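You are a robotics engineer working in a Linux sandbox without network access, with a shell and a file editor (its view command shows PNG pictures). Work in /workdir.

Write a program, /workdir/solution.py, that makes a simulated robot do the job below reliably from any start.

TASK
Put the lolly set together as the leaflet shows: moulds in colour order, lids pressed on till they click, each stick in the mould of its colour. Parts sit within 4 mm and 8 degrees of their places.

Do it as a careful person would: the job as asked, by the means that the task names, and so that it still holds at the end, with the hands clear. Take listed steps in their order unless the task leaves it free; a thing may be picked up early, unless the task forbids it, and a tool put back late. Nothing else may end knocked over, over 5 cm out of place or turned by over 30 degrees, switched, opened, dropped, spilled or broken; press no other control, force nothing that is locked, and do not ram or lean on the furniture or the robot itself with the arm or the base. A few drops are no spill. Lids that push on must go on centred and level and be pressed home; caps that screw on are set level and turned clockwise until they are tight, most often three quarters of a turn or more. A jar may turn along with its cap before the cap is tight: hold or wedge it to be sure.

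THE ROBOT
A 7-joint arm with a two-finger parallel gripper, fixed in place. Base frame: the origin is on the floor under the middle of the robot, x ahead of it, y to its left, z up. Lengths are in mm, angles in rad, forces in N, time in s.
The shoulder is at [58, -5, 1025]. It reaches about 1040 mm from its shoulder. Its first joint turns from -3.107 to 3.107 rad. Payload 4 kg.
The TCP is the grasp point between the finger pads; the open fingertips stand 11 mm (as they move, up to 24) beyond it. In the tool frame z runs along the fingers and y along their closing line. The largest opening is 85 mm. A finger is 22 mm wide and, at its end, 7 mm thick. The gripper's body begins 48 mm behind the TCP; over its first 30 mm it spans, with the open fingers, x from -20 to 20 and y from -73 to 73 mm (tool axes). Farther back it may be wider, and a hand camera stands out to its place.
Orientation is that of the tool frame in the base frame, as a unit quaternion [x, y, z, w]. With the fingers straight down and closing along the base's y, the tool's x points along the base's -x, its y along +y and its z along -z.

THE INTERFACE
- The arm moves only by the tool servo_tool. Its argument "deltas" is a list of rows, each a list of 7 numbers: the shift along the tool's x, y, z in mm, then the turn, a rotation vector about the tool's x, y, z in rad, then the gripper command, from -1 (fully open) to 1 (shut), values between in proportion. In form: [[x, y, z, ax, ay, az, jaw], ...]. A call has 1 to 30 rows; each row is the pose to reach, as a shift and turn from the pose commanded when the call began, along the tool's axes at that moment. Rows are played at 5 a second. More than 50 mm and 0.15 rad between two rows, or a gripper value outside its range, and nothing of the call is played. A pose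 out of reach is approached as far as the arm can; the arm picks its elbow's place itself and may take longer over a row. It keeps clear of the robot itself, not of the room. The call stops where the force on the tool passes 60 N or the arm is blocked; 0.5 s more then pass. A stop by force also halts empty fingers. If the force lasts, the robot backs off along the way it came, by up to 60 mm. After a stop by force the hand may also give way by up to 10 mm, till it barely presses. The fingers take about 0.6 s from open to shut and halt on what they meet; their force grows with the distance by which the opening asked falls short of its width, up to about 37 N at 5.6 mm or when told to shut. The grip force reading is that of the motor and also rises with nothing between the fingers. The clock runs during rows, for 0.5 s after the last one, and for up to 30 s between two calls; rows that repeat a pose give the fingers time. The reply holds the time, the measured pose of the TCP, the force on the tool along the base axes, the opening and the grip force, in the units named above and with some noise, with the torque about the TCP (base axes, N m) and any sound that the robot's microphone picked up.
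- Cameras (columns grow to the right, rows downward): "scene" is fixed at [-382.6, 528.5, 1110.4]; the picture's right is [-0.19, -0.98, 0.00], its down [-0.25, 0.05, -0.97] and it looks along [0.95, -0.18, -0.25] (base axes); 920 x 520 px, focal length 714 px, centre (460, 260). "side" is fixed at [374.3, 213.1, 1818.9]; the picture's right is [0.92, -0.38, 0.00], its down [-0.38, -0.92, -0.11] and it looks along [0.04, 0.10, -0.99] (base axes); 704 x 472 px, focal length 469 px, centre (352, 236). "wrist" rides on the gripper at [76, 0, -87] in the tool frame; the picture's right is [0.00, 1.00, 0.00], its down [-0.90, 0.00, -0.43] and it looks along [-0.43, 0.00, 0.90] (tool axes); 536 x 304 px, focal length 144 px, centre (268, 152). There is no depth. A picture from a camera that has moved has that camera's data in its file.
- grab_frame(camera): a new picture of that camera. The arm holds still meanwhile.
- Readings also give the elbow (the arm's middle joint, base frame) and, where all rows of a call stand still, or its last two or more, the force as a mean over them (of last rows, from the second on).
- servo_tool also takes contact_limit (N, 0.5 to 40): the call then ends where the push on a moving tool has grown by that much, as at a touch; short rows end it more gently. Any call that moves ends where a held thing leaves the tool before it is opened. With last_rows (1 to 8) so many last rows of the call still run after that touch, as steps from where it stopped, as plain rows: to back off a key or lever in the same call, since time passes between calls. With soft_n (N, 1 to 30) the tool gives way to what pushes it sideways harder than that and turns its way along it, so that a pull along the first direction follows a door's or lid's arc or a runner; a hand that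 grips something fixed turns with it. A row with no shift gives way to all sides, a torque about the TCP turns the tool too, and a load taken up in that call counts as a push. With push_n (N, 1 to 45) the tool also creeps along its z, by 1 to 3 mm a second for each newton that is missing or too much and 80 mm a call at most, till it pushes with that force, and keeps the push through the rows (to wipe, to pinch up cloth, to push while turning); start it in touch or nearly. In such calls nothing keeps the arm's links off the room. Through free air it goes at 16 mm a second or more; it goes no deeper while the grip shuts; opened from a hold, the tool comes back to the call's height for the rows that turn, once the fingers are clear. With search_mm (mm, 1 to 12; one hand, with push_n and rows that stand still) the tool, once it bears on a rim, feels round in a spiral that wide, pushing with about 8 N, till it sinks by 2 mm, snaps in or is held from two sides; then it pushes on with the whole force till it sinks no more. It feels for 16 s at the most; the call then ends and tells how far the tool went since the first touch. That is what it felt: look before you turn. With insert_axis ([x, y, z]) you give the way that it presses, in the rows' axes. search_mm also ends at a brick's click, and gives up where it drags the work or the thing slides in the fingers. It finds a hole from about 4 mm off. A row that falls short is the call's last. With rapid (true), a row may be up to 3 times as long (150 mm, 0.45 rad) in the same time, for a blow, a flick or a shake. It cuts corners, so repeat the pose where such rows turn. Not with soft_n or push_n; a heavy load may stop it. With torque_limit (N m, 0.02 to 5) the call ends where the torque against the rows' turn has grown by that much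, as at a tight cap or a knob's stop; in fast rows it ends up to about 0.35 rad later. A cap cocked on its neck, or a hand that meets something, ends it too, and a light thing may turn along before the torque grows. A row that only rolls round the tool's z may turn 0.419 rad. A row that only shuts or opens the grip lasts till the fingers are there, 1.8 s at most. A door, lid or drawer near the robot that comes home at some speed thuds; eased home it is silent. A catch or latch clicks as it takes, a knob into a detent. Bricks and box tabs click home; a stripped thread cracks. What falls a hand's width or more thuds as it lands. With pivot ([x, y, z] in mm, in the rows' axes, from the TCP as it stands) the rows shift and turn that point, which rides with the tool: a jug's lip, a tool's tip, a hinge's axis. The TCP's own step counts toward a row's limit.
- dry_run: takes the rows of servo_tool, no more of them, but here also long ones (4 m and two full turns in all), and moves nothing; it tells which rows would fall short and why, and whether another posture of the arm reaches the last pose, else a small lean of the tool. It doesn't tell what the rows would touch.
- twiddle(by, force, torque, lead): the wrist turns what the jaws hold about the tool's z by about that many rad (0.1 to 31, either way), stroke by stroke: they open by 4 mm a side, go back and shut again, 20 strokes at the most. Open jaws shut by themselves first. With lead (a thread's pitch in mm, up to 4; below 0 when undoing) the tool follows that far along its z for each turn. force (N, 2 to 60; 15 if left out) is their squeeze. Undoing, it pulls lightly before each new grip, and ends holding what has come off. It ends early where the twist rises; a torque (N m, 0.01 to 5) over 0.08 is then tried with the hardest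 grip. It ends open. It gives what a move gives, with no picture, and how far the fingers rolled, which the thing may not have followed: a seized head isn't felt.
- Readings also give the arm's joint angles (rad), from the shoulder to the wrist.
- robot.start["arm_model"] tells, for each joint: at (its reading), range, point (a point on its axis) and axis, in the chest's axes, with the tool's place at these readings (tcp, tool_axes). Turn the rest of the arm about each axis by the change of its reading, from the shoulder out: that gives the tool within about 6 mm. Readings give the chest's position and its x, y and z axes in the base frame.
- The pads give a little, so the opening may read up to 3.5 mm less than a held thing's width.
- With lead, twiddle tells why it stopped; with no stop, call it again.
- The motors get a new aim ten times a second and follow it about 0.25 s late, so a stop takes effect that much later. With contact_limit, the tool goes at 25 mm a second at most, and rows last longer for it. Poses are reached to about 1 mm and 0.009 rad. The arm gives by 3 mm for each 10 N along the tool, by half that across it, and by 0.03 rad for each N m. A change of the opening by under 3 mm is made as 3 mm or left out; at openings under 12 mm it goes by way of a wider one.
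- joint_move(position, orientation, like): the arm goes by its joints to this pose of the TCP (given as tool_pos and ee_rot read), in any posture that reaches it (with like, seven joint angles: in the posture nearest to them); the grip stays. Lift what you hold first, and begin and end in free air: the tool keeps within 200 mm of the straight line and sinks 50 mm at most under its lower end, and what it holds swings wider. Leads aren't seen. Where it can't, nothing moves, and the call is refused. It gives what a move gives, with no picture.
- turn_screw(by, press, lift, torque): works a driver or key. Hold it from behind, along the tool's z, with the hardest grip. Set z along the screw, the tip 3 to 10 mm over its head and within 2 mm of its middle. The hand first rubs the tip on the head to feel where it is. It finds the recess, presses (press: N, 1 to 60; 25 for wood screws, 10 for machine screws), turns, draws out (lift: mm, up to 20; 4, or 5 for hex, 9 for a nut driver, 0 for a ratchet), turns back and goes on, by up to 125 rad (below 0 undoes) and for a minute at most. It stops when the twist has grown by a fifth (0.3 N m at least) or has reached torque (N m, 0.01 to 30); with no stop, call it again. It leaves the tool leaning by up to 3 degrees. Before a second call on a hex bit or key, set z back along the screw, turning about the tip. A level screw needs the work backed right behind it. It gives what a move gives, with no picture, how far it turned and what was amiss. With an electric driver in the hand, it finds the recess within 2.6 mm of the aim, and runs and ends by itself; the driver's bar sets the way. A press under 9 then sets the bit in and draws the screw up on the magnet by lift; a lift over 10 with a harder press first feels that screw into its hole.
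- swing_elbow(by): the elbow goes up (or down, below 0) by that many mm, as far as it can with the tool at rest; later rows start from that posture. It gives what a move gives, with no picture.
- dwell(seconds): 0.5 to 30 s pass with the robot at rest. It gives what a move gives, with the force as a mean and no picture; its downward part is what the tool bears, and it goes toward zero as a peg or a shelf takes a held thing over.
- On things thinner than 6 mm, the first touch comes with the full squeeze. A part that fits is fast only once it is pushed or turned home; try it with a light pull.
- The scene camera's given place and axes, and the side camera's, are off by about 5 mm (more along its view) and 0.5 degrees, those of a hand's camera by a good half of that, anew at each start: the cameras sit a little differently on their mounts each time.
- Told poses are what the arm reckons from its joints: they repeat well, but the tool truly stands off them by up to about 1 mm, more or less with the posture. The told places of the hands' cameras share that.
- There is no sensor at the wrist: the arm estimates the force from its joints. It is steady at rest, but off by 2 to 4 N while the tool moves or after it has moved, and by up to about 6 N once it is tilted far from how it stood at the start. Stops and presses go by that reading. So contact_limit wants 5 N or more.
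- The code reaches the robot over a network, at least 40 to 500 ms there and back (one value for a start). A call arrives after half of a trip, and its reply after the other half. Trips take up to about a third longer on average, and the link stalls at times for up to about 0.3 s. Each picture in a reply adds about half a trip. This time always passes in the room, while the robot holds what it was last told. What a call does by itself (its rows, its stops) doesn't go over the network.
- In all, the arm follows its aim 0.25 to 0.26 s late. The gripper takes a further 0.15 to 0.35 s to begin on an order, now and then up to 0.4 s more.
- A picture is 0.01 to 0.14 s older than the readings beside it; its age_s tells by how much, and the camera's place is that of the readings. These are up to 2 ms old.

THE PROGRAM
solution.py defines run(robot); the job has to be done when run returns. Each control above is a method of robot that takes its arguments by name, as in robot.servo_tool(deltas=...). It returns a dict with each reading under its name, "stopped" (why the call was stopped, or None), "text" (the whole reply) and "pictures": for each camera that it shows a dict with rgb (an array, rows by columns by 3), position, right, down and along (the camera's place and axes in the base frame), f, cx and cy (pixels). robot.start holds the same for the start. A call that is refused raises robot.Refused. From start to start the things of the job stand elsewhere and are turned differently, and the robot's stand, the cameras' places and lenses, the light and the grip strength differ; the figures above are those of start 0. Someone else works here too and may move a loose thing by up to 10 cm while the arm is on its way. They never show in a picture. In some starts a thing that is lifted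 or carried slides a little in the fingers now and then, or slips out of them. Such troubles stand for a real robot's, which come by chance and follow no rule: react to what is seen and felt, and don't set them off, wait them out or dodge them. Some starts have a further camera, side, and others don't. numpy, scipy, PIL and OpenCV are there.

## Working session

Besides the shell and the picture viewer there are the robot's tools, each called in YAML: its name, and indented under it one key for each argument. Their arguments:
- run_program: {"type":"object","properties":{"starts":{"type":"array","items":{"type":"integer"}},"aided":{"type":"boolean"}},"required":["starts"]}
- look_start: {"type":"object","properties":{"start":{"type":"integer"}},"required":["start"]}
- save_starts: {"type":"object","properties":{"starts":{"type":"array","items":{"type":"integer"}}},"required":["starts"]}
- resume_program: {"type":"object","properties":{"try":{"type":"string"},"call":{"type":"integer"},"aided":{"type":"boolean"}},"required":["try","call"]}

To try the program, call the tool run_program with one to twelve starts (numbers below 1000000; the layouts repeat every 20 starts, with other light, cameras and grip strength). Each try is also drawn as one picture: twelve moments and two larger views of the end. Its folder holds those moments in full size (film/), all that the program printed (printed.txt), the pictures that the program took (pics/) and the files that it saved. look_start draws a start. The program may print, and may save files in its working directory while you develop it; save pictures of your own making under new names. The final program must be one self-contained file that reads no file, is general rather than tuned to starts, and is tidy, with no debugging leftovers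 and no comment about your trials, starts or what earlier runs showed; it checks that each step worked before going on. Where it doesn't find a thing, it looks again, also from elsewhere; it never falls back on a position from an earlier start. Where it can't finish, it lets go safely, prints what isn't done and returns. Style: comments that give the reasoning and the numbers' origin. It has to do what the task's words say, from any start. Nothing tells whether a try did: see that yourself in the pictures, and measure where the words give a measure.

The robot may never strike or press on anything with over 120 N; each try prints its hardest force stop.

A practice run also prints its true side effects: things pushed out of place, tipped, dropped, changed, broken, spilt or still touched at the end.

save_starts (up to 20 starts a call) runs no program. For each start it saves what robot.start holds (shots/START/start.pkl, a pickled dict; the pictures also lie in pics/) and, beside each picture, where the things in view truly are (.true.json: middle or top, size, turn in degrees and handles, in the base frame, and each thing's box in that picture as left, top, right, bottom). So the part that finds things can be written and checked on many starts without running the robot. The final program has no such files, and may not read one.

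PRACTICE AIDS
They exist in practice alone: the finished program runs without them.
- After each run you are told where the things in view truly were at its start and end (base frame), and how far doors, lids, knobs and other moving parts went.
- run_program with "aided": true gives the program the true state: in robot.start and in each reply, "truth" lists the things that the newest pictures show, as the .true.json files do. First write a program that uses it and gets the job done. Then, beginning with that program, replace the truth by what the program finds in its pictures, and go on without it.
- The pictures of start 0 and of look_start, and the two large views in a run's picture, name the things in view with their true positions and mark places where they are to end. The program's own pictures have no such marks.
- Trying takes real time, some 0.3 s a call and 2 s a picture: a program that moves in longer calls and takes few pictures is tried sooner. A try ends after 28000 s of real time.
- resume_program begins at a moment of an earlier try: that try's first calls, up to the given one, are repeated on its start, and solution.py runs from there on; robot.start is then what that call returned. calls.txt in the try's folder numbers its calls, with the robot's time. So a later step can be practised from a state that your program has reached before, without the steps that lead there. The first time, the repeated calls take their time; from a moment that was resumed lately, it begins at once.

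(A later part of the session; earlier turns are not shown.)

```bash
cd /workdir && ls && wc -l src/*.py && cat dev_tail.py && cat src/a_geom.py src/b_shapes.py
```

```text
cal.pkl
cl.py
crop.py
crp.py
dev.py
dev_tail.py
dumps
ed.py
ex1.py
ex2.py
ex3.py
ex4.py
ex5.py
ex6.py
ex7.py
ex8.py
g_plan_rake.bak
lg.py
lib0.py
pic.py
pics
replay.py
res.py
runs
scenes
sheet.py
shots
sol014.py
solution.py
src
src_018
start0
summ.py
t_ab.py
t_cal.py
t_cal2.py
t_cal3.py
t_cal4.py
t_col.py
t_ct.py
t_d.py
t_dim.py
t_dim2.py
t_dim3.py
t_dim4.py
t_dump.py
t_find.py
t_fl.py
t_hm.py
t_ih.py
t_j.py
t_lid.py
t_ortho.py
t_p2.py
t_p3.py
t_plan.py
t_rm.py
t_s2.py
t_s3.py
t_s4.py
t_sl.py
t_survey.py
t_tab.py
t_tab2.py
t_ud.py
v
    91 src/a_geom.py
   149 src/b_shapes.py
   201 src/c_vision.py
   209 src/d_arm.py
   294 src/e_find.py
   405 src/f_scene.py
   433 src/g_plan.py
   407 src/h_job.py
  2189 total


import pickle as _pk, time as _tm
_L=[]; _N=[0]
def LOG(*a):
    def f(x):
        if isinstance(x,Fit): return 'sup %.2f seen %.0f x %s'%(x.support,x.seen,np.array2string(x.x,precision=2,suppress_small=True,max_line_width=200))
        if isinstance(x,np.ndarray): return np.array2string(x,precision=1,suppress_small=True)
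        return str(x)
    _L.append('%d '%_N[0]+' '.join(map(f,a)))
    if a[0]=='trouble' and not isinstance(a[1],Trouble):
        import traceback; _L.append(traceback.format_exc()); print(traceback.format_exc()[-600:])
class _Rec:
    def __init__(s, r): s.r=r; s.start=r.start; s.Refused=r.Refused; s.log=[('start',{},r.start)]
    def __getattr__(s, n):
        f=getattr(s.r,n)
        def g(**k):
            rep=f(**k); s.log.append((n,k,rep)); _N[0]+=1
            extra=[l for l in rep['text'].splitlines() if l.startswith('heard')]
            if rep['stopped'] and 'force' not in rep['stopped'] or extra: LOG('  reply',rep['stopped'],extra)
            return rep
        return g
_run=run
def run(robot):
    rec=_Rec(robot)
    try: _run(rec)
    finally:
        open('log.txt','w').write('\n'.join(_L)+'\n'); _pk.dump(rec.log,open('log.pkl','wb'))
from collections import namedtuple
from contextlib import suppress
from copy import copy
from functools import lru_cache
from itertools import product

import cv2
import numpy as np
from scipy import fft, ndimage
from scipy.spatial import ConvexHull
from scipy.spatial.transform import Rotation

# ----------------------------------------------------------------------------
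# Poses: 4 x 4 matrices, in mm and rad
# ----------------------------------------------------------------------------

UP = np.array([0.0, 0.0, 1.0])
norm = np.linalg.norm


def pose(rot=None, pos=(0, 0, 0)):
    out = np.eye(4)
    if rot is not None:
        out[:3, :3] = rot
    out[:3, 3] = pos
    return out


def shift(x, y, z):
    return pose(pos=(x, y, z))


def turn(x, y, z):
    return pose(cv2.Rodrigues(np.array([x, y, z], float))[0])


def nudge(six):
    """The pose made of a shift (first three) and a rotation vector (last three)."""
    return pose(cv2.Rodrigues(np.array(six[3:6], float))[0], six[:3])


def rotvec(a):
    return Rotation.from_matrix(a[:3, :3]).as_rotvec()


def inverse(a):
    return pose(a[:3, :3].T, -a[:3, :3].T @ a[:3, 3])


def carry(a, points):
    return np.asarray(points, float) @ a[:3, :3].T + a[:3, 3]


def raised(a, height):
    return shift(0, 0, height) @ a


def at_height(a, height):
    return raised(a, height - a[2, 3])


def wrap(angle):
    return (angle + np.pi) % (2 * np.pi) - np.pi


def yaw_of(a):
    return np.arctan2(a[1, 0], a[0, 0])


def tilt_of(a):
    return np.arccos(np.clip(a[2, 2], -1, 1))


def flat_pose(x, y, z, yaw):
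    return shift(x, y, z) @ turn(0, 0, yaw)


HALF_TURN = turn(0, 0, np.pi)
UPTURN = turn(0, np.pi, 0)


def hand_pose(pos, heading, lean=(0, 0, 0)):
    """Fingers down with the camera looking toward `heading`, then leaned (base axes)."""
    return shift(*pos) @ turn(*lean) @ turn(0, 0, heading) @ UPTURN


def heading_and_lean(tool):
    """The reverse of hand_pose."""
    axis = np.cross(-UP, tool[:3, 2])
    lean = axis / max(norm(axis), 1e-9) * np.arctan2(norm(axis), -tool[2, 2])
    return yaw_of(turn(*-lean) @ tool @ UPTURN), lean


# ----------------------------------------------------------------------------
# Shapes. Sizes are measured from close pictures of the set and of the hand.
# A part's origin is its middle, x is its thin way, y its wide way, z up.
# ----------------------------------------------------------------------------

def box(x, y, z):
    """Corners of the box with these three (low, high) ranges."""
    return np.array([(a, b, c) for a in x for b in y for c in z], float)


def both(half):
    return (-half, half)


def ring(half_x, half_y, radius, z):
    """A level rectangle with rounded corners."""
    points = []
    for k, (sx, sy) in enumerate(((1, 1), (-1, 1), (-1, -1), (1, -1))):
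        for angle in np.pi / 2 * (k + np.array([0, 0.5, 1] if radius else [0])):
            points.append((sx * (half_x - radius) + radius * np.cos(angle),
                           sy * (half_y - radius) + radius * np.sin(angle), z))
    return np.array(points)


class Solid:
    """A convex body: its corners, face planes, and edges with both faces' normals."""

    def __init__(self, *corners):
        self.corners = np.vstack(corners)
        hull = ConvexHull(self.corners)
        self.planes = np.unique(hull.equations.round(4), axis=0)
        self.middle = self.corners.mean(0)
        self.radius = norm(self.corners - self.middle, axis=1).max()
        self.low, self.high = self.corners.min(0), self.corners.max(0)
        self.triangles = self.corners[hull.simplices]
        self.edges = []
        for face, neighbours in enumerate(hull.neighbors):
            for opposite, other in enumerate(neighbours):
                one, two = hull.equations[face, :3], hull.equations[other, :3]
                if other > face and one @ two < 0.999:
                    self.edges.append((*np.delete(self.triangles[face], opposite, 0), one, two))

    def distance(self, points):
        """Signed distance; a little short beyond edges, which errs on the safe side."""
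        return (points @ self.planes[:, :3].T + self.planes[:, 3]).max(-1)

    def hides(self, eye, points):
        """Whether the sight line from the eye to each point runs through the body."""
        gap = self.planes[:, :3] @ eye + self.planes[:, 3] + 0.15  # its own edges stay in sight
        rate = (points - eye) @ self.planes[:, :3].T
        meet = -gap / np.where(abs(rate) < 1e-9, 1e-9, rate)
        enter = np.where(rate < 0, meet, 0).max(1)
        return enter < np.minimum(np.where(rate >= 0, meet, 1).min(1), 1)

    def skin(self, spacing):
        """Points spread over the surface, corners and edges first."""
        points = [self.corners]
        for a, b, _, _ in self.edges:
            points.append(np.linspace(a, b, int(norm(b - a) / spacing) + 2))
        for a, b, c in self.triangles:
            n = int(max(norm(b - a), norm(c - a)) / spacing) + 2
            points.append([a + (b - a) * i / n + (c - a) * j / n for i in range(n) for j in range(n - i)])
        points = np.vstack(points)
        keep = np.unique(np.round(points / spacing), axis=0, return_index=True)[1]
        return np.vstack([self.corners, points[keep]])


class Shape:
    """Convex bodies, and points along their edges for matching with pictures.
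    Marks are closed outlines (points, normal) on a face whose inside looks dark."""

    def __init__(self, solids, marks=(), spacing=3.0, creases=True):
        self.solids = solids
        self.corners = np.vstack([s.corners for s in solids])
        self.radius = norm(self.corners, axis=1).max()
        self.hull = Solid(self.corners)
        self.skin = np.vstack([s.skin(min(1.4 * spacing, 15)) for s in solids])
        lines = [(a, b, one, two, s.middle, creases and one @ two < 0.3, False)
                 for s in solids for a, b, one, two in s.edges]
        for outline, normal in marks:
            lines += [(a, b, normal, normal, outline.mean(0), True, True)
                      for a, b in zip(outline, np.roll(outline, 1, 0))]
        rows = []
        for a, b, *rest in lines:
            count = int(round(norm(b - a) / spacing))
            rows += [(a + (b - a) * (k + 0.5) / count, (b - a) / norm(b - a), *rest) for k in range(count)]
        (self.points, self.along, self.face1, self.face2, self.inside,
         self.crease, self.mark) = (np.array(column) for column in zip(*rows))

    def distance(self, points):
        return np.min([s.distance(points) for s in self.solids], axis=0)


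def stick_shape():
    handle = Solid(*[ring(5.6 - inset, 9.6 - inset, 3 - 0.6 * inset, z)
                     for inset, z in ((1.5, 52.5), (0, 49.5), (0, 10.5), (1.5, 7.5))])
    blade = Solid(box(both(1.4), both(5), (-48.5, 7.5)), box(both(1.4), both(2), (-52.5, 7.5)))
    return Shape([handle, blade], spacing=2.5, creases=False)


def rack_shape():
    plates = [box(both(135), both(34), (31.4, 33)), box(both(135), both(39.5), (-33, -24.5))]
    plates += [box((side * 135, side * 133.4), both(34), (-24.5, 31.4)) for side in (-1, 1)]
    holes = [(ring(11.6, 23.7, 0, 33) + [PITCH * k, 0, 0], UP) for k in range(-2, 3)]
    return Shape([Solid(plate) for plate in plates], holes, spacing=6.0)


PITCH = 52.0
RACK = rack_shape()
MOULD = Shape([Solid(ring(11.8, 23.8, 4, 45), ring(8, 20, 4, -45))],
              [(ring(9.7, 21.7, 1.9, 45), UP)], creases=False)
LID = Shape([Solid(box(both(14.65), both(26.63), both(6.8)))], [(ring(1.9, 6.1, 0, 6.8), UP)], spacing=2.5)
STICK = stick_shape()

# Fixed things, with their origin on the table top. The leaflet's is the middle of
# its lower edge; it is an A3 sheet that leans back by 30 degrees, toward its y.
MAT = Shape([Solid(box(both(154), both(124), (0, 8)))], spacing=8.0)
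HOLDER = Shape([Solid(box(both(117.5), both(29.5), (0, 20)))],
               [(ring(9.5, 21.5, 0, 20) + [47 * k, 0, 0], UP) for k in range(-2, 3)], spacing=6.0)
BLOCK = Shape([Solid(box(both(118), both(12.5), (0, 38)))], spacing=8.0)
LEAFLET = Shape([Solid(box(both(212), (0, 400), (0, 1)), box(both(212), (150, 400), (1, 262)))], spacing=30.0)


def fingertip(width):
    """How far the fingertips stand beyond the TCP: they swing on 57 mm links."""
    return 23.9 - 0.94 * (57.15 - np.sqrt(57.15 ** 2 - (width / 2 - 5) ** 2))


@lru_cache(maxsize=None)
def hand_solids(width):
    """The hand in the tool frame. The first two bodies are the pads."""
    half, tip = width / 2, fingertip(width)
    side = [
        np.vstack([box(both(11), (half, half + 7.5), (tip - 38, tip - 3)),
                   box(both(8), (half, half + 7.5), (tip - 3, tip))]),
        box(both(8), (half + 7, half + 14.5), (tip - 45, tip - 6)),
        np.vstack([box(both(15), (half + 1, half + 15), (tip - 39, tip - 50)),
                   box(both(15), (half + 20, half + 35), (tip - 47, tip - 55)),
                   box(both(19.5), (8, 63 + 0.3 * half), (-62, -100)),
                   box(both(19.5), (half - 2, half + 10), (tip - 52, tip - 60))])]
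    bodies = [corners * [1, s, 1] for corners in side for s in (1, -1)]
    bodies += [np.vstack([box(both(19), both(23), (-48, -50)), box(both(22), both(45), (-82, -100))]),
               np.vstack([ring(30, 42, 25, -92), ring(41, 41, 40, -100), ring(48, 48, 47, -340)]),
               box((-55, -20), both(20), (-128, -80)),     # a housing opposite the camera
               box((20, 104), both(19), (-132, -80)),      # the hand camera on its bracket
               box((20, 88), both(48), (-195, -148))]      # the arm's own camera housing
    return [Solid(corners) for corners in bodies]
```

```bash
cd /workdir && cat src/c_vision.py src/d_arm.py
```

```text
# ----------------------------------------------------------------------------
# Pictures of the hand camera, and matching shapes to them
# ----------------------------------------------------------------------------

# Left to right in the leaflet, with the rack's dark badge at the front.
COLOURS = ("red", "orange", "yellow", "green", "blue")
# Hue range (degrees) and least saturation. Wood has hue 33 and saturation 0.3 to 0.5.
HUES = {"red": (-20, 15, 0.42), "orange": (15, 38, 0.58), "yellow": (41, 68, 0.36),
        "green": (80, 150, 0.28), "blue": (200, 235, 0.36)}
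GREY, WOOD, HAND = 5, 6, 7


def white_balance(rgb):
    """Gains that make the many near-grey things of the room grey."""
    pixels, gain = rgb[::2, ::2].reshape(-1, 3).astype(float), np.ones(3)
    pixels = pixels[(pixels.max(1) > 80) & (pixels.max(1) < 245)]
    for limit in (0.25, 0.15, 0.1, 0.07):
        now = pixels * gain
        mean = pixels[np.ptp(now, axis=1) < limit * now.max(1)].mean(0)
        gain = mean.mean() / mean
    return gain


def camera_pose(picture):
    return pose(np.array([picture[axis] for axis in ("right", "down", "along")]).T, picture["position"])


class View:
    """One picture, each pixel labelled. `mount` is the camera's pose on the tool,
    and `load` are the bodies of what the hand holds."""

    def __init__(self, picture, gain, tool, width, mount, load):
        self.tool = tool
        self.focal, self.centre = picture["f"], np.array([picture["cx"], picture["cy"]]) - 0.5
        rgb = (picture["rgb"] * gain).astype(np.float32)
        self.size = np.array(rgb.shape[1::-1])
        self.whiteness = np.log(rgb.min(2) + 10)
        smooth = cv2.GaussianBlur(rgb, (0, 0), 0.6)
        # Brightness, red against green, yellow against blue.
        self.tones = smooth @ np.array([[0.58, 0.71, 0.41], [0.58, -0.71, 0.41], [0.58, 0, -0.82]], np.float32)
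        hue, saturation, value = cv2.split(cv2.cvtColor(smooth / 255, cv2.COLOR_RGB2HSV))
        hue = (hue + 30) % 360 - 30
        self.label = np.full(hue.shape, GREY, np.uint8)
        self.label[(hue > 15) & (hue < 50) & (saturation > 0.17)] = WOOD
        for index, colour in enumerate(COLOURS):
            low, high, least = HUES[colour]
            self.label[(hue >= low) & (hue < high) & (saturation > least) & (value * saturation > 0.06)] = index
        self.fingers = hand_solids(round(width * 2) / 2)[:7]  # the rest is behind the camera
        self.hand = self.fingers + load
        self.set_mount(mount)

    def set_mount(self, mount):
        self.eye = self.tool @ mount
        self.back = inverse(self.eye)
        covered = cv2.dilate(self.cover(carry(self.tool, solid.corners) for solid in self.hand), np.ones((5, 5)))
        self.framed = np.pad(np.where(covered, np.uint8(HAND), self.label), 1, constant_values=HAND)

    def cover(self, corner_sets):
        """A mask of the pixels that these convex bodies take up."""
        mask = np.zeros(self.label.shape, np.uint8)
        for corners in corner_sets:
            cv2.fillConvexPoly(mask, cv2.convexHull(np.round(self.pixels(corners)).astype(np.int32)), 1)
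        return mask

    def project(self, local):
        return local[..., :2] / np.maximum(local[..., 2:], 5.0) * self.focal + self.centre

    def pixels(self, points):
        return self.project(carry(self.back, points))

    def labels(self, points):
        """The label at each point's pixel; HAND where the hand or the frame hides it."""
        uv = np.clip(np.round(self.pixels(points)), -1, self.size).astype(np.int32) + 1
        return self.framed[uv[..., 1], uv[..., 0]]

    def shade(self, points, others, share):
        """The middling whiteness at the points, or nan if less than that share is in sight."""
        seen = (self.labels(points) != HAND) & ~hidden(self.eye[:3, 3], points, others)
        return np.median(sample(self.whiteness, self.pixels(points[None, seen]))) if seen.mean() > share else np.nan

    def on_plane(self, uv, height):
        """Where the pixels' sight lines meet a level plane."""
        rays = np.c_[(np.asarray(uv) - self.centre) / self.focal, np.ones(len(uv))] @ self.eye[:3, :3].T
        return self.eye[:3, 3] + rays * ((height - self.eye[2, 3]) / np.minimum(rays[:, 2:], -1e-3))


def sample(image, uv, how=cv2.INTER_LINEAR):
    return cv2.remap(image, uv.astype(np.float32), None, how, borderMode=cv2.BORDER_REPLICATE)


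def hidden(eye, points, bodies):
    """Which points are behind any of the (pose, solids) bodies."""
    result = np.zeros(len(points), bool)
    if not len(points):
        return result
    middle = points.mean(0)
    spread, ray = norm(points - middle, axis=1).max(), middle - eye
    for place, solids in bodies:
        back = inverse(place)
        for solid in solids:
            centre = carry(place, solid.middle) - eye
            nearest = ray * np.clip(centre @ ray / (ray @ ray), 0, 1)
            if norm(centre - nearest) < solid.radius + spread:
                result |= solid.hides(carry(back, eye), carry(back, points))
    return result


def find_edges(shape, label, view, place, others, reach):
    """For each edge point in sight, the likeliest edge across it within `reach` pixels.
    Returns the points, their image normals, the edges' pixels, strengths and weights."""
    eye = view.eye[:3, 3]
    sight = carry(inverse(place), eye) - shape.points
    sight /= norm(sight, axis=1)[:, None]
    one, two = (sight * shape.face1).sum(1), (sight * shape.face2).sum(1)
    outline = one * two < 0
    index = np.flatnonzero(outline | (shape.crease & (np.minimum(one, two) > 0.15)))
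    local = view.back @ place
    uv = view.project(carry(local, shape.points[index]))
    keep = ((uv > 3) & (uv < view.size - 4)).all(1) & (carry(local, shape.points[index])[:, 2] > 25)
    keep &= ~hidden(eye, carry(place, shape.points[index]),
                    [(place, shape.solids), (view.tool, view.hand), *others])
    index, uv = index[keep], uv[keep]
    if len(index) < 3:
        return None
    along = view.project(carry(local, shape.points[index] + shape.along[index])) - uv
    scale = np.maximum(norm(along, axis=1), 1e-6)
    along /= scale[:, None]
    normal = along[:, ::-1] * [1, -1]
    normal *= np.where(((uv - view.project(carry(local, shape.inside[index]))) * normal).sum(1) < 0, -1, 1)[:, None]

    steps = np.arange(-np.ceil(reach) - 2, np.ceil(reach) + 2.1, 0.5)
    line = uv[:, None] + normal[:, None] * steps[:, None]
    profile = sum(sample(view.tones, line + along[:, None] * side) for side in (-1, 0, 1)) / 3
    slope = profile[:, 2:] - profile[:, :-2]
    coloured, mark = label < GREY, shape.mark[index, None]
    # Shadows and highlights hug a coloured thing's outline, so go mostly by colour there.
    strength = norm(slope * [0.4 if coloured else 1, 1.5, 1.5], axis=2)
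    strength = np.where(mark, np.maximum(slope[..., 0], 0), strength)
    own = (sample(view.label, line, cv2.INTER_NEAREST) == label).astype(float)
    inner = (own[:, :-6] + own[:, 1:-5]) / 2
    outer = (own[:, 6:] + own[:, 5:-1]) / 2
    gate = 0.2 + 0.8 * inner * (np.where(mark, 1, 1 - outer) if coloured else 1)
    left, middle, right = strength[:, 1:-3], strength[:, 2:-2], strength[:, 3:-1]
    steps = steps[3:-3]
    merit = np.where((middle >= left) & (middle > right), np.sqrt(middle) * gate, 0) * np.exp(-(steps / reach) ** 2)
    best = np.arange(len(index)), merit.argmax(1)
    bend = np.minimum(left[best] - 2 * middle[best] + right[best], -1e-6)
    offset = steps[best[1]] + 0.25 * np.clip((left[best] - right[best]) / bend, -1, 1)
    # Grain gives slopes up to about 4 grey levels a pixel; 14 is a plain edge.
    firm = np.clip((middle[best] - 4) / 10, 0, 1) * gate[best] * (merit[best] > 0)
    return shape.points[index], normal, uv + normal * offset[:, None], firm, np.minimum(scale, 1.0)


class Fit:
    """Moves a shape until its edges lie on those of the pictures.

    `place(x, view)` gives the shape's pose for the numbers x, which start at 0 and
    are expected within `spread`. `support` is the share of edges that were met.
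    """

    def __init__(self, shape, label, views, place, spread, others=(), reaches=(4, 3, 2, 1.5, 1.2)):
        spread = np.array(spread, float)
        self.x, self.support, self.seen, self.sigma = np.zeros(len(spread)), 0.0, 0.0, spread
        for reach in reaches:
            found = [(v, find_edges(shape, label, v, place(self.x, v), others, reach)) for v in views]
            found = [(v, edges) for v, edges in found if edges]
            if not found:
                return
            firm, weight = (np.concatenate([edges[k] for _, edges in found]) for k in (3, 4))

            def misses(x):
                return np.concatenate([
                    ((v.project(carry(v.back @ place(x, v), points)) - target) * normal).sum(1)
                    for v, (points, normal, target, _, _) in found])

            miss = misses(self.x)
            slopes = np.array([(misses(self.x + step) - miss) * 100 for step in np.diag(spread / 100)]).T
            move = np.zeros(len(spread))
            for width in (reach, reach / 2, reach / 3):
                # Neighbouring points err together, so each counts as good to 0.7 pixel only.
                trust = firm * weight / (1 + ((miss + slopes @ move) / width) ** 2) ** 2 / 0.7 ** 2
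                normal_matrix = slopes.T @ (slopes * trust[:, None]) + np.eye(len(spread))
                move = -np.linalg.solve(normal_matrix, slopes.T @ (trust * miss) + self.x / spread)
            self.x = self.x + move * spread
            self.miss = miss + slopes @ move
            self.seen = weight.sum()
            self.support = (firm * weight * np.exp(-(self.miss / 0.8) ** 2)).sum() / self.seen
            self.sigma = np.sqrt(np.diag(np.linalg.inv(normal_matrix))) * spread


def fit_pose(shape, label, views, start, spread, others=(), reaches=(4, 3, 2, 1.5, 1.2)):
    """Fit a thing at rest. `spread` is (sideways, height, tilt, yaw), in the base's axes."""
    def place(x, _=None):
        return shift(*start[:3, 3]) @ nudge(x) @ pose(start[:3, :3])

    side, height, tilt, yaw = spread
    fit = Fit(shape, label, views, place, (side, side, height, tilt, tilt, yaw), others, reaches)
    fit.pose = place(fit.x)
    return fit


# ----------------------------------------------------------------------------
# The arm
# ----------------------------------------------------------------------------

class Trouble(Exception):
    """A step did not go as planned; the caller looks again and tries anew."""


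class Kinematics:
    """The arm with its elbow up, which is how it likes to stand."""

    def __init__(self, start):
        model = start["arm_model"]
        points = np.array(model["point"], float)
        self.shoulder = np.array(start["chest position"]) + [*points[0, :2], points[1, 2]]
        self.upper = norm(points[3] - points[1])
        self.fore = norm(points[5] - points[3])
        self.hand = norm(np.array(model["tcp"]) - points[5])

    def bearing(self, pos):
        return np.arctan2(pos[..., 1] - self.shoulder[1], pos[..., 0] - self.shoulder[0])

    def around(self, bearing, radius, z):
        return np.array([self.shoulder[0] + radius * np.cos(bearing),
                         self.shoulder[1] + radius * np.sin(bearing), z])

    def stance(self, pos, lean):
        """The hand at pos, leaning outward, with the camera on its far side."""
        bearing = self.bearing(pos)
        return hand_pose(pos, bearing + np.pi, np.array([np.sin(bearing), -np.cos(bearing), 0]) * lean)

    def posture(self, tools):
        """For one pose or many: the length left to stretch, and the last three joints
        (the forearm's twist, the wrist's bend, the hand's roll)."""
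        fingers = tools[..., :3, 2]
        wrist = tools[..., :3, 3] - self.hand * fingers - self.shoulder
        span, level = norm(wrist, axis=-1), norm(wrist[..., :2], axis=-1)
        at_wrist = np.arccos(np.clip(
            (self.fore ** 2 + span ** 2 - self.upper ** 2) / (2 * self.fore * span), -1, 1))
        slope = (np.arctan2(wrist[..., 2], level) - at_wrist)[..., None]
        outward = wrist * [1, 1, 0] / level[..., None]
        forearm = outward * np.cos(slope) + UP * np.sin(slope)
        under = outward * np.sin(slope) - UP * np.cos(slope)
        twist = np.arctan2((fingers * np.cross(UP, outward)).sum(-1), (fingers * under).sum(-1))
        bend = np.arccos(np.clip((forearm * fingers).sum(-1), -1, 1))
        hinge = np.cross(fingers, forearm)
        roll = -np.arctan2((hinge * tools[..., :3, 0]).sum(-1), (hinge * tools[..., :3, 1]).sum(-1))
        return self.upper + self.fore - span, abs(twist), bend, roll

    def reaches(self, tools):
        """The wrist bends to 2.04 rad and rolls to 3.05; keep off both, off the tightly
        folded elbow, and off the straight wrist, where the arm may flip over."""
        slack, twist, bend, roll = self.posture(tools)
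        return ((slack > 10) & (slack < 420) & (bend > 0.4 + 0.15 * twist) & (bend < 1.95)
                & (twist < 1.45) & (abs(roll) < 2.65 - 0.5 * twist))

    def within_reach(self, tool):
        """The pose, drawn in, pushed out or leaned back as far as the arm needs it."""
        for _ in range(100):
            slack, twist, bend, _ = self.posture(tool)
            bearing = self.bearing(tool[:3, 3])
            outward = np.array([np.cos(bearing), np.sin(bearing), 0])
            if not 7 < slack < 440 or bend > 1.97:
                tool = shift(*outward * (3 if slack >= 440 else -3)) @ tool
            elif bend < 0.36 + 0.15 * twist or twist > 1.5:
                tool = pose(turn(*np.cross(UP, outward) * 0.02)[:3, :3] @ tool[:3, :3], tool[:3, 3])
            else:
                break
        return tool


def jaw_command(width):
    """Opening against command, as the gripper's own readings give it."""
    return float(np.interp(width, [0, 8.3, 17.3, 30.1, 41.9, 64.0, 85.1],
                           [1, 0.8, 0.6, 0.3, 0, -0.5, -1]))


def between(start, end, step=35.0, angle=0.13):
    """Even steps from start (left out) to end; the rows' limits are 50 mm and 0.15 rad."""
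    delta = inverse(start) @ end
    six = np.r_[delta[:3, 3], rotvec(delta)]
    count = int(max(norm(six[:3]) / step, norm(six[3:]) / angle) - 1e-6) + 1
    return [start @ nudge(six * k / count) for k in range(1, count + 1)]


class Arm:
    """Absolute moves on top of servo_tool, whose rows count from the commanded pose.
    `at` is the measured pose and `aim` the best guess at the commanded one."""

    def __init__(self, robot):
        self.robot = robot
        self.kin = Kinematics(robot.start)
        self.heard = ""
        self.take(robot.start)
        self.aim = self.at.copy()
        self.jaw = jaw_command(self.width)

    def take(self, reply):
        self.reply = reply
        self.at = pose(Rotation.from_quat(reply["ee_rot"]).as_matrix(), reply["tool_pos"])
        self.width = reply["gripper_width"]
        self.force = np.array(reply.get("mean force", reply["force"]), float)
        self.listen(reply)

    def listen(self, reply):
        self.heard += "".join(line for line in reply.get("text", "").splitlines() if line.startswith("heard"))

    def play(self, poses, **options):
        """Run through the poses; returns why the arm stopped early, or None."""
        poses = list(poses)
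        while poses:
            back, rows = inverse(self.aim), []
            for target in poses[:30]:
                step = back @ target
                if rows and norm(rotvec(step)) > 2.8:  # a rotation vector flips at pi
                    break
                rows.append([*step[:3, 3], *rotvec(step), self.jaw])
            self.take(self.robot.servo_tool(deltas=np.array(rows).tolist(), **options))
            line, poses = [self.aim] + poses[:len(rows)], poses[len(rows):]
            why = self.reply["stopped"] or ("out of reach" if "out of reach" in self.reply["text"] else None)
            if why:
                self.aim = self.stop_on(line) if "row's line" in why else self.at.copy()
                return why
            self.aim = line[-1]
        return None

    def stop_on(self, line):
        """After a touch the commanded pose lies on the rows' line, beside the tool."""
        fine = [p for a, b in zip(line, line[1:]) for p in between(a, b, 0.2, 0.01)]
        return min(fine, key=lambda p: norm(p[:3, 3] - self.at[:3, 3]))

    def fly(self, poses):
        """A move through free air, at whose end the arm stands still."""
        why = self.play(poses + poses[-1:])
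        if why:
            raise Trouble(f"the arm stopped on its way: {why}")
        # Friction leaves the tool about 0.4 mm off its aim at random. What is left
        # over after several moves is an error in the guess, and is taken out of it.
        off = inverse(self.aim) @ self.at
        share = 0.3 if norm(off[:3, 3]) < 2 and norm(rotvec(off)) < 0.015 else 1.0
        self.aim = self.aim @ nudge(np.r_[off[:3, 3], rotvec(off)] * share)

    def line(self, target, step=25.0):
        self.fly(between(self.aim, target, step))

    def feel(self, target, step=4.0, limit=6.0):
        """Toward the target until something pushes back; tells whether it did."""
        why = self.play(between(self.aim, target, step), contact_limit=limit)
        if why and "force" not in why:
            raise Trouble(f"the arm stopped: {why}")
        return bool(why)

    def set_jaw(self, width):
        self.jaw = jaw_command(width)
        self.play([self.aim])

    def across(self, start, end, bulge=0.0, step=35.0):
        """Poses from start to end, both included, bent aside by the bulge. The hand turns
        the way round that the last joint allows."""
        kin = self.kin
        (head0, lean0), (head1, lean1) = heading_and_lean(start), heading_and_lean(end)
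        roll0, roll1 = kin.posture(start)[3], kin.posture(end)[3]
        joint = self.reply["joint angles"][6]
        if abs(joint) > 2.5:  # near its ends only the joint itself tells which end it is
            roll0 = joint + wrap(roll0 - joint)
        rough = roll1 - roll0 + wrap(kin.bearing(end[:3, 3]) - kin.bearing(start[:3, 3]))
        swing = rough + wrap(head1 - head0 - rough)
        length = norm((end - start)[:2, 3]) + 2 * norm(bulge)
        count = int(max(length / step, np.hypot(swing, norm(lean1 - lean0)) / 0.13)) + 1
        return [hand_pose(start[:3, 3] * (1 - s) + end[:3, 3] * s + bulge * min(1, 4 * s, 4 - 4 * s),
                          head0 + swing * s, lean0 * (1 - s) + lean1 * s) for s in np.arange(count + 1) / count]

    def path(self, stations, heights):
        """Rows through the stations at those heights, going straight up and down at the ends."""
        level = [at_height(tool, height) for tool, height in zip(stations, heights)]
        poses = stations[:1]
        for corner in level + stations[-1:]:
            for here in between(poses[-1], corner, 35.0, 0.145) if not np.allclose(poses[-1], corner) else ():
                poses = poses + between(poses[-1], self.kin.within_reach(here), 45.0, 0.145)
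        return poses[1:] or stations[-1:]

    def fly_high(self, end, height):
        """For ways high above everything, which need no check."""
        stations = self.across(self.aim, end)
        self.fly(self.path(stations, [height] * len(stations)))
        self.raise_elbow()

    def raise_elbow(self):
        """Left to itself the elbow drifts aside, move by move, till the arm flips over."""
        wrist = self.at[:3, 3] - self.kin.hand * self.at[:3, 2]
        aside = np.cross(UP, wrist - self.kin.shoulder)
        if abs((self.reply["elbow"] - self.kin.shoulder) @ aside) > 70 * norm(aside):
            self.take(self.robot.swing_elbow(by=300))
            LOG('elbow', np.array(self.reply["joint angles"]), (inverse(self.aim) @ self.at)[:3, 3])
            self.aim = self.at.copy()

    def flipped(self):
        """Whether shoulder or wrist are bent the other way than Kinematics reckons."""
        joints = self.reply["joint angles"]
        return joints[5] < 0 or abs(joints[2]) > 2

    def unflip(self, tool):
        like = [self.kin.bearing(tool[:3, 3]), 0.3, 0.0, 1.5, 0.0, *self.kin.posture(tool)[2:]]
        self.take(self.robot.joint_move(position=tool[:3, 3].tolist(), like=[float(angle) for angle in like],
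                                        orientation=Rotation.from_matrix(tool[:3, :3]).as_quat().tolist()))
        LOG('unflip', np.array(self.reply["joint angles"]))
        self.aim = self.at.copy()
```

```bash
cd /workdir && cat src/e_find.py
```

```text
# ----------------------------------------------------------------------------
# Finding things from several pictures, with no idea yet of where they are
# ----------------------------------------------------------------------------

class Thing:
    def __init__(self, name, shape, label=GREY, place=None):
        self.name, self.shape, self.label, self.pose = name, shape, label, place
        self.hole = None  # the hole of the rack, once the part is home there
        self.clicked = False

    def distance(self, points):
        return self.shape.distance(carry(inverse(self.pose), points))

    def corners(self):
        return carry(self.pose, self.shape.corners)


def first(pair):
    return pair[0]


def middling(values):
    """The median of those that are known, else 0."""
    known = [value for value in values if np.isfinite(value)]
    return np.median(known) if known else 0.0


def largest_patch(mask):
    patches = ndimage.label(mask)[0]
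    return mask & (patches == np.bincount(patches.ravel(), mask.ravel()).argmax())


def bodies(things):
    return [(thing.pose, thing.shape.solids) for thing in things]


def intrudes(shape, place, others):
    """Whether a thing at that place would be inside another, so that the find is false.
    Rack, holder and block have holes for their own kind of part."""
    points = carry(place, shape.skin)
    for other in others:
        if shape is LID and other.shape is RACK:
            gaps = RACK.hull.distance(carry(inverse(other.pose), points))
        elif other.shape in (MOULD, STICK) or shape is LID:
            gaps = other.distance(points)
        else:
            continue
        if (gaps < -2.5).mean() > 0.08:
            return True
    return False


def table_height(views, kin, bearing, top):
    """The level plane on which the pictures agree best about what is wood."""
    turns, radii = np.meshgrid(bearing + np.linspace(-0.9, 0.9, 120), np.linspace(300, 900, 80))
    scores = {}
    for z in np.arange(top - 600, top - 120, 4.0):
        labels = [v.labels(kin.around(turns, radii, z + 0 * radii).transpose(1, 2, 0)) for v in views]
        pairs = [((a == WOOD) & (b != HAND), (b == WOOD) & (a != HAND)) for a, b in zip(labels, labels[1:])]
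        scores[z] = sum((a & b).sum() for a, b in pairs) / (sum((a | b).sum() for a, b in pairs) + 100)
    return max(scores, key=scores.get)


class Plan:
    """The table as seen from straight above, pieced together from the pictures.
    Where one of the `screens` stands in a picture's way, that picture does not count."""

    STEP = 2.5

    def __init__(self, views, area, screens=()):
        self.views = views
        self.screens = [carry(thing.pose, solid.corners) for thing in screens for solid in thing.shape.solids]
        spans = [np.arange(area[:, k].min(), area[:, k].max(), self.STEP) for k in (0, 1)]
        self.xy = np.stack(np.meshgrid(*spans, indexing="ij"), -1)

    def level(self, z):
        return np.dstack([self.xy, np.full(self.xy.shape[:2], z)])

    def blend(self, z, feature):
        """The mean of feature(view, points) at that height; nearer pictures count more."""
        points, total, weights = self.level(z), 0, 0
        screens = [np.maximum(corners, [-np.inf, -np.inf, z]) for corners in self.screens if corners[:, 2].max() > z + 5]
        for view in self.views:
            seen = (view.labels(points) != HAND) & (sample(view.cover(screens), view.pixels(points)) == 0)
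            weight = seen * (300 / norm(points - view.eye[:3, 3], axis=2)) ** 3
            total, weights = total + weight * feature(view, points), weights + weight
        return total / (weights + 1e-4)

    def wood(self, z):
        """From 1 on bare wood to -1 off it; 0 where no picture shows the place."""
        return self.blend(z, lambda view, points: 2.0 * (view.labels(points) == WOOD) - 1)

    def edges(self, z):
        """Edges as complex numbers at twice their normal's angle, so that dark-to-light
        and light-to-dark add up (the rack is shiny) while grain and clutter cancel."""
        def feature(view, points):
            along_x, along_y = np.gradient(sample(view.tones, view.pixels(points)), axis=(0, 1))
            slope = along_x + 1j * along_y
            return (slope ** 2).sum(2) / ((abs(slope) ** 2).sum(2) + 6.0 ** 2)
        return ndimage.gaussian_filter(self.blend(z, feature), 0.8)

    def matches(self, image, points, weights, yaws, z, count=1, apart=20.0, spin=0):
        """The best (score, pose) of a pattern of weighted points, turned and shifted."""
        size = [fft.next_fast_len(n + int(abs(points).max() * 1.5 / self.STEP)) for n in image.shape]
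        spectrum = fft.fft2(image.astype(np.complex64), size)
        best, best_yaw = np.full(image.shape, -np.inf), np.zeros(image.shape)
        for yaw in yaws:
            cells = np.round(points[:, :2] @ turn(0, 0, yaw)[:2, :2].T / self.STEP).astype(int)
            kernel = np.zeros(size, np.complex64)
            np.add.at(kernel, tuple(cells.T), weights * np.exp(1j * spin * yaw))
            score = fft.ifft2(spectrum * fft.fft2(kernel).conj()).real[:image.shape[0], :image.shape[1]]
            best_yaw[score > best] = yaw
            best = np.maximum(best, score)
        found = []
        for _ in range(count):
            cell = np.unravel_index(best.argmax(), best.shape)
            found.append((best[cell], flat_pose(*self.xy[cell], z, best_yaw[cell])))
            best[norm(self.xy - self.xy[cell], axis=2) < apart] = -np.inf
        return found

    def outline(self, shape, z, count=1, apart=20.0, within=1.0):
        """Places where the edges of the shape's top show, its origin being at height z."""
        top = shape.points[:, 2].max()
        upper = shape.points[:, 2] > top - 0.1
        weights = -(shape.along[upper] @ [1, 1j, 0]) ** 2 / upper.sum()
        return self.matches(self.edges(z + top) * within, shape.points[upper], weights,
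                            np.arange(0, np.pi, 0.045 if shape.radius > 50 else 0.1), z, count, apart, spin=2)

    def patch(self, image, solid, rim, yaws, z, count=1, apart=20.0):
        """Places where the image is higher under the solid than on a rim around it."""
        span = np.arange(-solid.radius - rim, solid.radius + rim, self.STEP / 2)
        points = np.stack(np.meshgrid(span, span, [0.0]), -1).reshape(-1, 3) + solid.middle
        gap = solid.distance(points)
        inner, outer = (gap < 0) & (gap > -4 * rim), (gap > 1) & (gap < rim)
        keep = inner | outer
        weights = inner / inner.sum() - outer / outer.sum()
        return self.matches(image, points[keep], weights[keep], yaws, z, count, apart)


def nearest_views(views, place, count=4):
    """The closest pictures that have this place in frame."""
    showing = [v for v in views if v.labels(place[:3, 3]) != HAND]
    return sorted(showing, key=lambda v: norm(v.eye[:3, 3] - place[:3, 3]))[:count]


def best_fit(shape, label, views, guesses, others):
    """Fits each guess with all six freedoms, and polishes the one that meets most edges."""
    near = nearest_views(views, guesses[0])
    fits = [fit_pose(shape, label, near, guess, (6, 5, 0.12, 0.15), others, (4, 3, 2)) for guess in guesses]
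    best = max(fits, key=lambda fit: fit.support)
    return fit_pose(shape, label, near, best.pose, (3, 3, 0.06, 0.06), others, (2, 1.5, 1.2))


def find_leaflet(plan, wood, table, toward):
    """Its lower edge is the one straight line of that length with wood before it and
    beside it, and none behind it. It faces the robot, give or take 0.8 rad."""
    x, y = (a.ravel() for a in np.meshgrid(np.arange(-232, 233, 2.0), np.arange(-21, 44, 2.0)))
    sheet, front = (abs(x) < 210) & (y > 0), (abs(x) < 210) & (y < 0)
    sides = (abs(x) > 212) & (y < 20)
    weights = 0.35 * front / front.sum() + 0.2 * sides / sides.sum() - 0.45 * sheet / sheet.sum()
    return plan.matches(wood, np.c_[x, y], weights, toward - np.pi / 2 + np.arange(-0.8, 0.8, 0.025), table)[0]


def lid_spots(plan, height, allowed):
    """Places where a lid may lie with its middle at about that height. Right way up it is
    whiter than its surroundings; upside down it is grey, and only its outline tells."""
    white = plan.blend(height + 7, lambda view, points: sample(view.whiteness, view.pixels(points)))
    within = allowed(plan.level(height + 7)) & (white > 1)
    white = np.where(within, white - middling(white[within][::7]), 0)
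    patches = plan.patch(white, LID.solids[0], 7, np.arange(0, np.pi, 0.13), height, 16, 24.0)
    outlines = sorted((match for up in (-4, 4) for match in plan.outline(LID, height + up, 6, 24.0, within)),
                      key=first, reverse=True)
    patches = [place for score, place in patches if score > 0.1]
    return patches[:6] + [place for score, place in outlines[:8] if score > 0.25] + patches[6:]


def right_side_up(place, views, others):
    """A lid's outline is the same both ways up. On its hollow side the rim is
    brighter than the shaded inside; on its closed side it is the other way round."""
    votes = []
    for view, side in product(nearest_views(views, place), (1, -1)):
        sight = carry(inverse(place), view.eye[:3, 3])
        if side * sight[2] > 0.35 * norm(sight):
            rim, inside = (ring(14.65 - inset, 26.63 - inset, 0, side * 6.8) for inset in (1, 4.5))
            rim, inside = (view.shade(carry(place, np.linspace(a, np.roll(a, 1, 0), 12).reshape(-1, 3)), others, 0.3)
                           for a in (rim, inside))
            votes.append(side * (rim - inside - 0.01))
    LOG('side', place[:3, 3], np.array(votes) * 100)
    return place @ UPTURN if middling(votes) > 0 else place


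class Silhouette:
    """The blots of one colour that lie on some points, to judge poses by."""

    def __init__(self, views, label, points, radius, others):
        self.windows = []
        middle = points.mean(0)
        for view in views:
            uv = np.round(view.pixels(points)[view.labels(points) == label]).astype(int)
            if not len(uv):
                continue
            frame = view.pixels(middle + box(*[both(radius)] * 3))
            low, high = (np.clip(corner, 0, view.size).astype(int) for corner in (frame.min(0), frame.max(0) + 1))
            window = np.s_[low[1]:high[1], low[0]:high[0]]
            labels = view.framed[1:-1, 1:-1]
            blots = ndimage.label(labels == label)[0]
            blot = np.isin(blots[window], blots[uv[:, 1], uv[:, 0]])
            # The hand hides the part; the rack or a part of another colour does so half of the time.
            screen = (labels[window] < GREY).astype(np.uint8)
            for other in others:
                if other.shape is RACK:
                    outline = view.pixels(other.corners()) - low
                    cv2.fillConvexPoly(screen, cv2.convexHull(outline.astype(np.int32)), 1)
            counted = np.select([labels[window] == HAND, (screen > 0) & ~blot], [0, 0.4], 1)
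            if blot.any():
                self.windows.append((view, low, blot, blot.sum(), counted))

    def overlap(self, shape, place):
        """Intersection over union, as a mean over the pictures."""
        total = 0.0
        for view, corner, blot, area, counted in self.windows:
            drawn, local = np.zeros(blot.shape, np.uint8), view.back @ place
            for solid in shape.solids:
                outline = (view.project(carry(local, solid.corners)) - corner) * 8
                cv2.fillConvexPoly(drawn, cv2.convexHull(outline.astype(np.int32)), 1, shift=3)
            common = np.count_nonzero(drawn & blot)
            total += common / (counted[drawn > 0].sum() + area - common)
        return total / max(len(self.windows), 2)


class ColourSpace:
    """For each small cell above the table, how many pictures show it in each colour."""

    def __init__(self, plan, table, allowed):
        self.views, self.table = plan.views, table
        self.points = np.stack([plan.level(z)[::2, ::2] for z in table + np.arange(3, 170, 5)], 2)
        self.hits = np.zeros((len(COLOURS), *self.points.shape[:3]), np.uint8)
        self.misses = np.zeros(self.points.shape[:3], np.uint8)
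        for view in plan.views:
            labels = view.labels(self.points)
            self.misses += (labels == GREY) | (labels == WOOD)
            self.hits += labels == np.arange(len(COLOURS))[:, None, None, None]
        self.allowed = allowed(self.points)

    def find(self, part, others):
        """The fit of the mould or stick, or None."""
        hits = self.hits[part.label]
        clusters = ndimage.label((hits >= 2) & (hits > 2 * self.misses) & self.allowed)[0]
        fits = []
        for index in np.argsort(-np.bincount(clusters.ravel(), hits.ravel())[1:])[:4]:
            cloud = self.points[clusters == index + 1]
            for other in others:
                if other.label == part.label:
                    cloud = cloud[other.distance(cloud) > 12]
            guesses = self.guesses(part, cloud, others) if len(cloud) >= 12 else []
            top = max(map(first, guesses), default=0)
            if top > 0.45:
                close = [place for score, place in guesses if score > top - 0.1]
                fit = best_fit(part.shape, part.label, self.views, close, bodies(others))
                if not intrudes(part.shape, fit.pose, others):
                    fits.append((top + fit.support, fit))
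        return max(fits, key=first, default=(0, None))[1]

    def guesses(self, part, cloud, others):
        """Tries the part standing, upside down, lying and aslant, in many turns each.
        Each round moves the guesses in finer steps and drops the worse half."""
        shape, middle = part.shape, cloud.mean(0)
        blots = Silhouette(nearest_views(self.views, shift(*middle), 5), part.label, cloud, 70, others)
        longest = np.linalg.svd(cloud - middle, full_matrices=False)[2][0]
        slant = turn(0, 0, np.arctan2(longest[1], longest[0])) @ turn(0, np.arccos(longest[2]), 0)

        def scored(place):
            # Things don't sink into the table, and seldom rest on more than a mat.
            gap = carry(place, shape.corners)[:, 2].min() - self.table
            return blots.overlap(shape, place) - 0.06 * (gap > 16) - 0.03 * max(-gap - 4, 0), place

        pool = []
        for angle in np.arange(12) * np.pi / 12:
            spin = turn(0, 0, angle)
            lying = [spin @ spin @ turn(*axis * np.pi / 2) for axis in np.eye(3)[:2]]
            for way in [spin, UPTURN @ spin, slant @ spin, slant @ UPTURN @ spin] + lying:
                place = shift(*middle) @ way @ shift(*-shape.solids[0].middle)
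                rest = raised(place, self.table + 4 - carry(place, shape.corners)[:, 2].min())
                pool.append(max(scored(place), scored(rest), key=first))
        for step, keep in ((8, 40), (4, 18), (2, 8)):
            pool = sorted(pool, key=first, reverse=True)[:keep]
            if pool[0][0] < 0.5 - step / 25:  # the wrong size altogether
                return []
            for move in np.vstack([np.eye(4), -np.eye(4)] * 2) * [step, step, step, step / 40]:
                swing = shift(*middle) @ flat_pose(*move) @ shift(*-middle)
                pool = [max(guess, scored(swing @ guess[1]), key=first) for guess in pool]
        return pool
```

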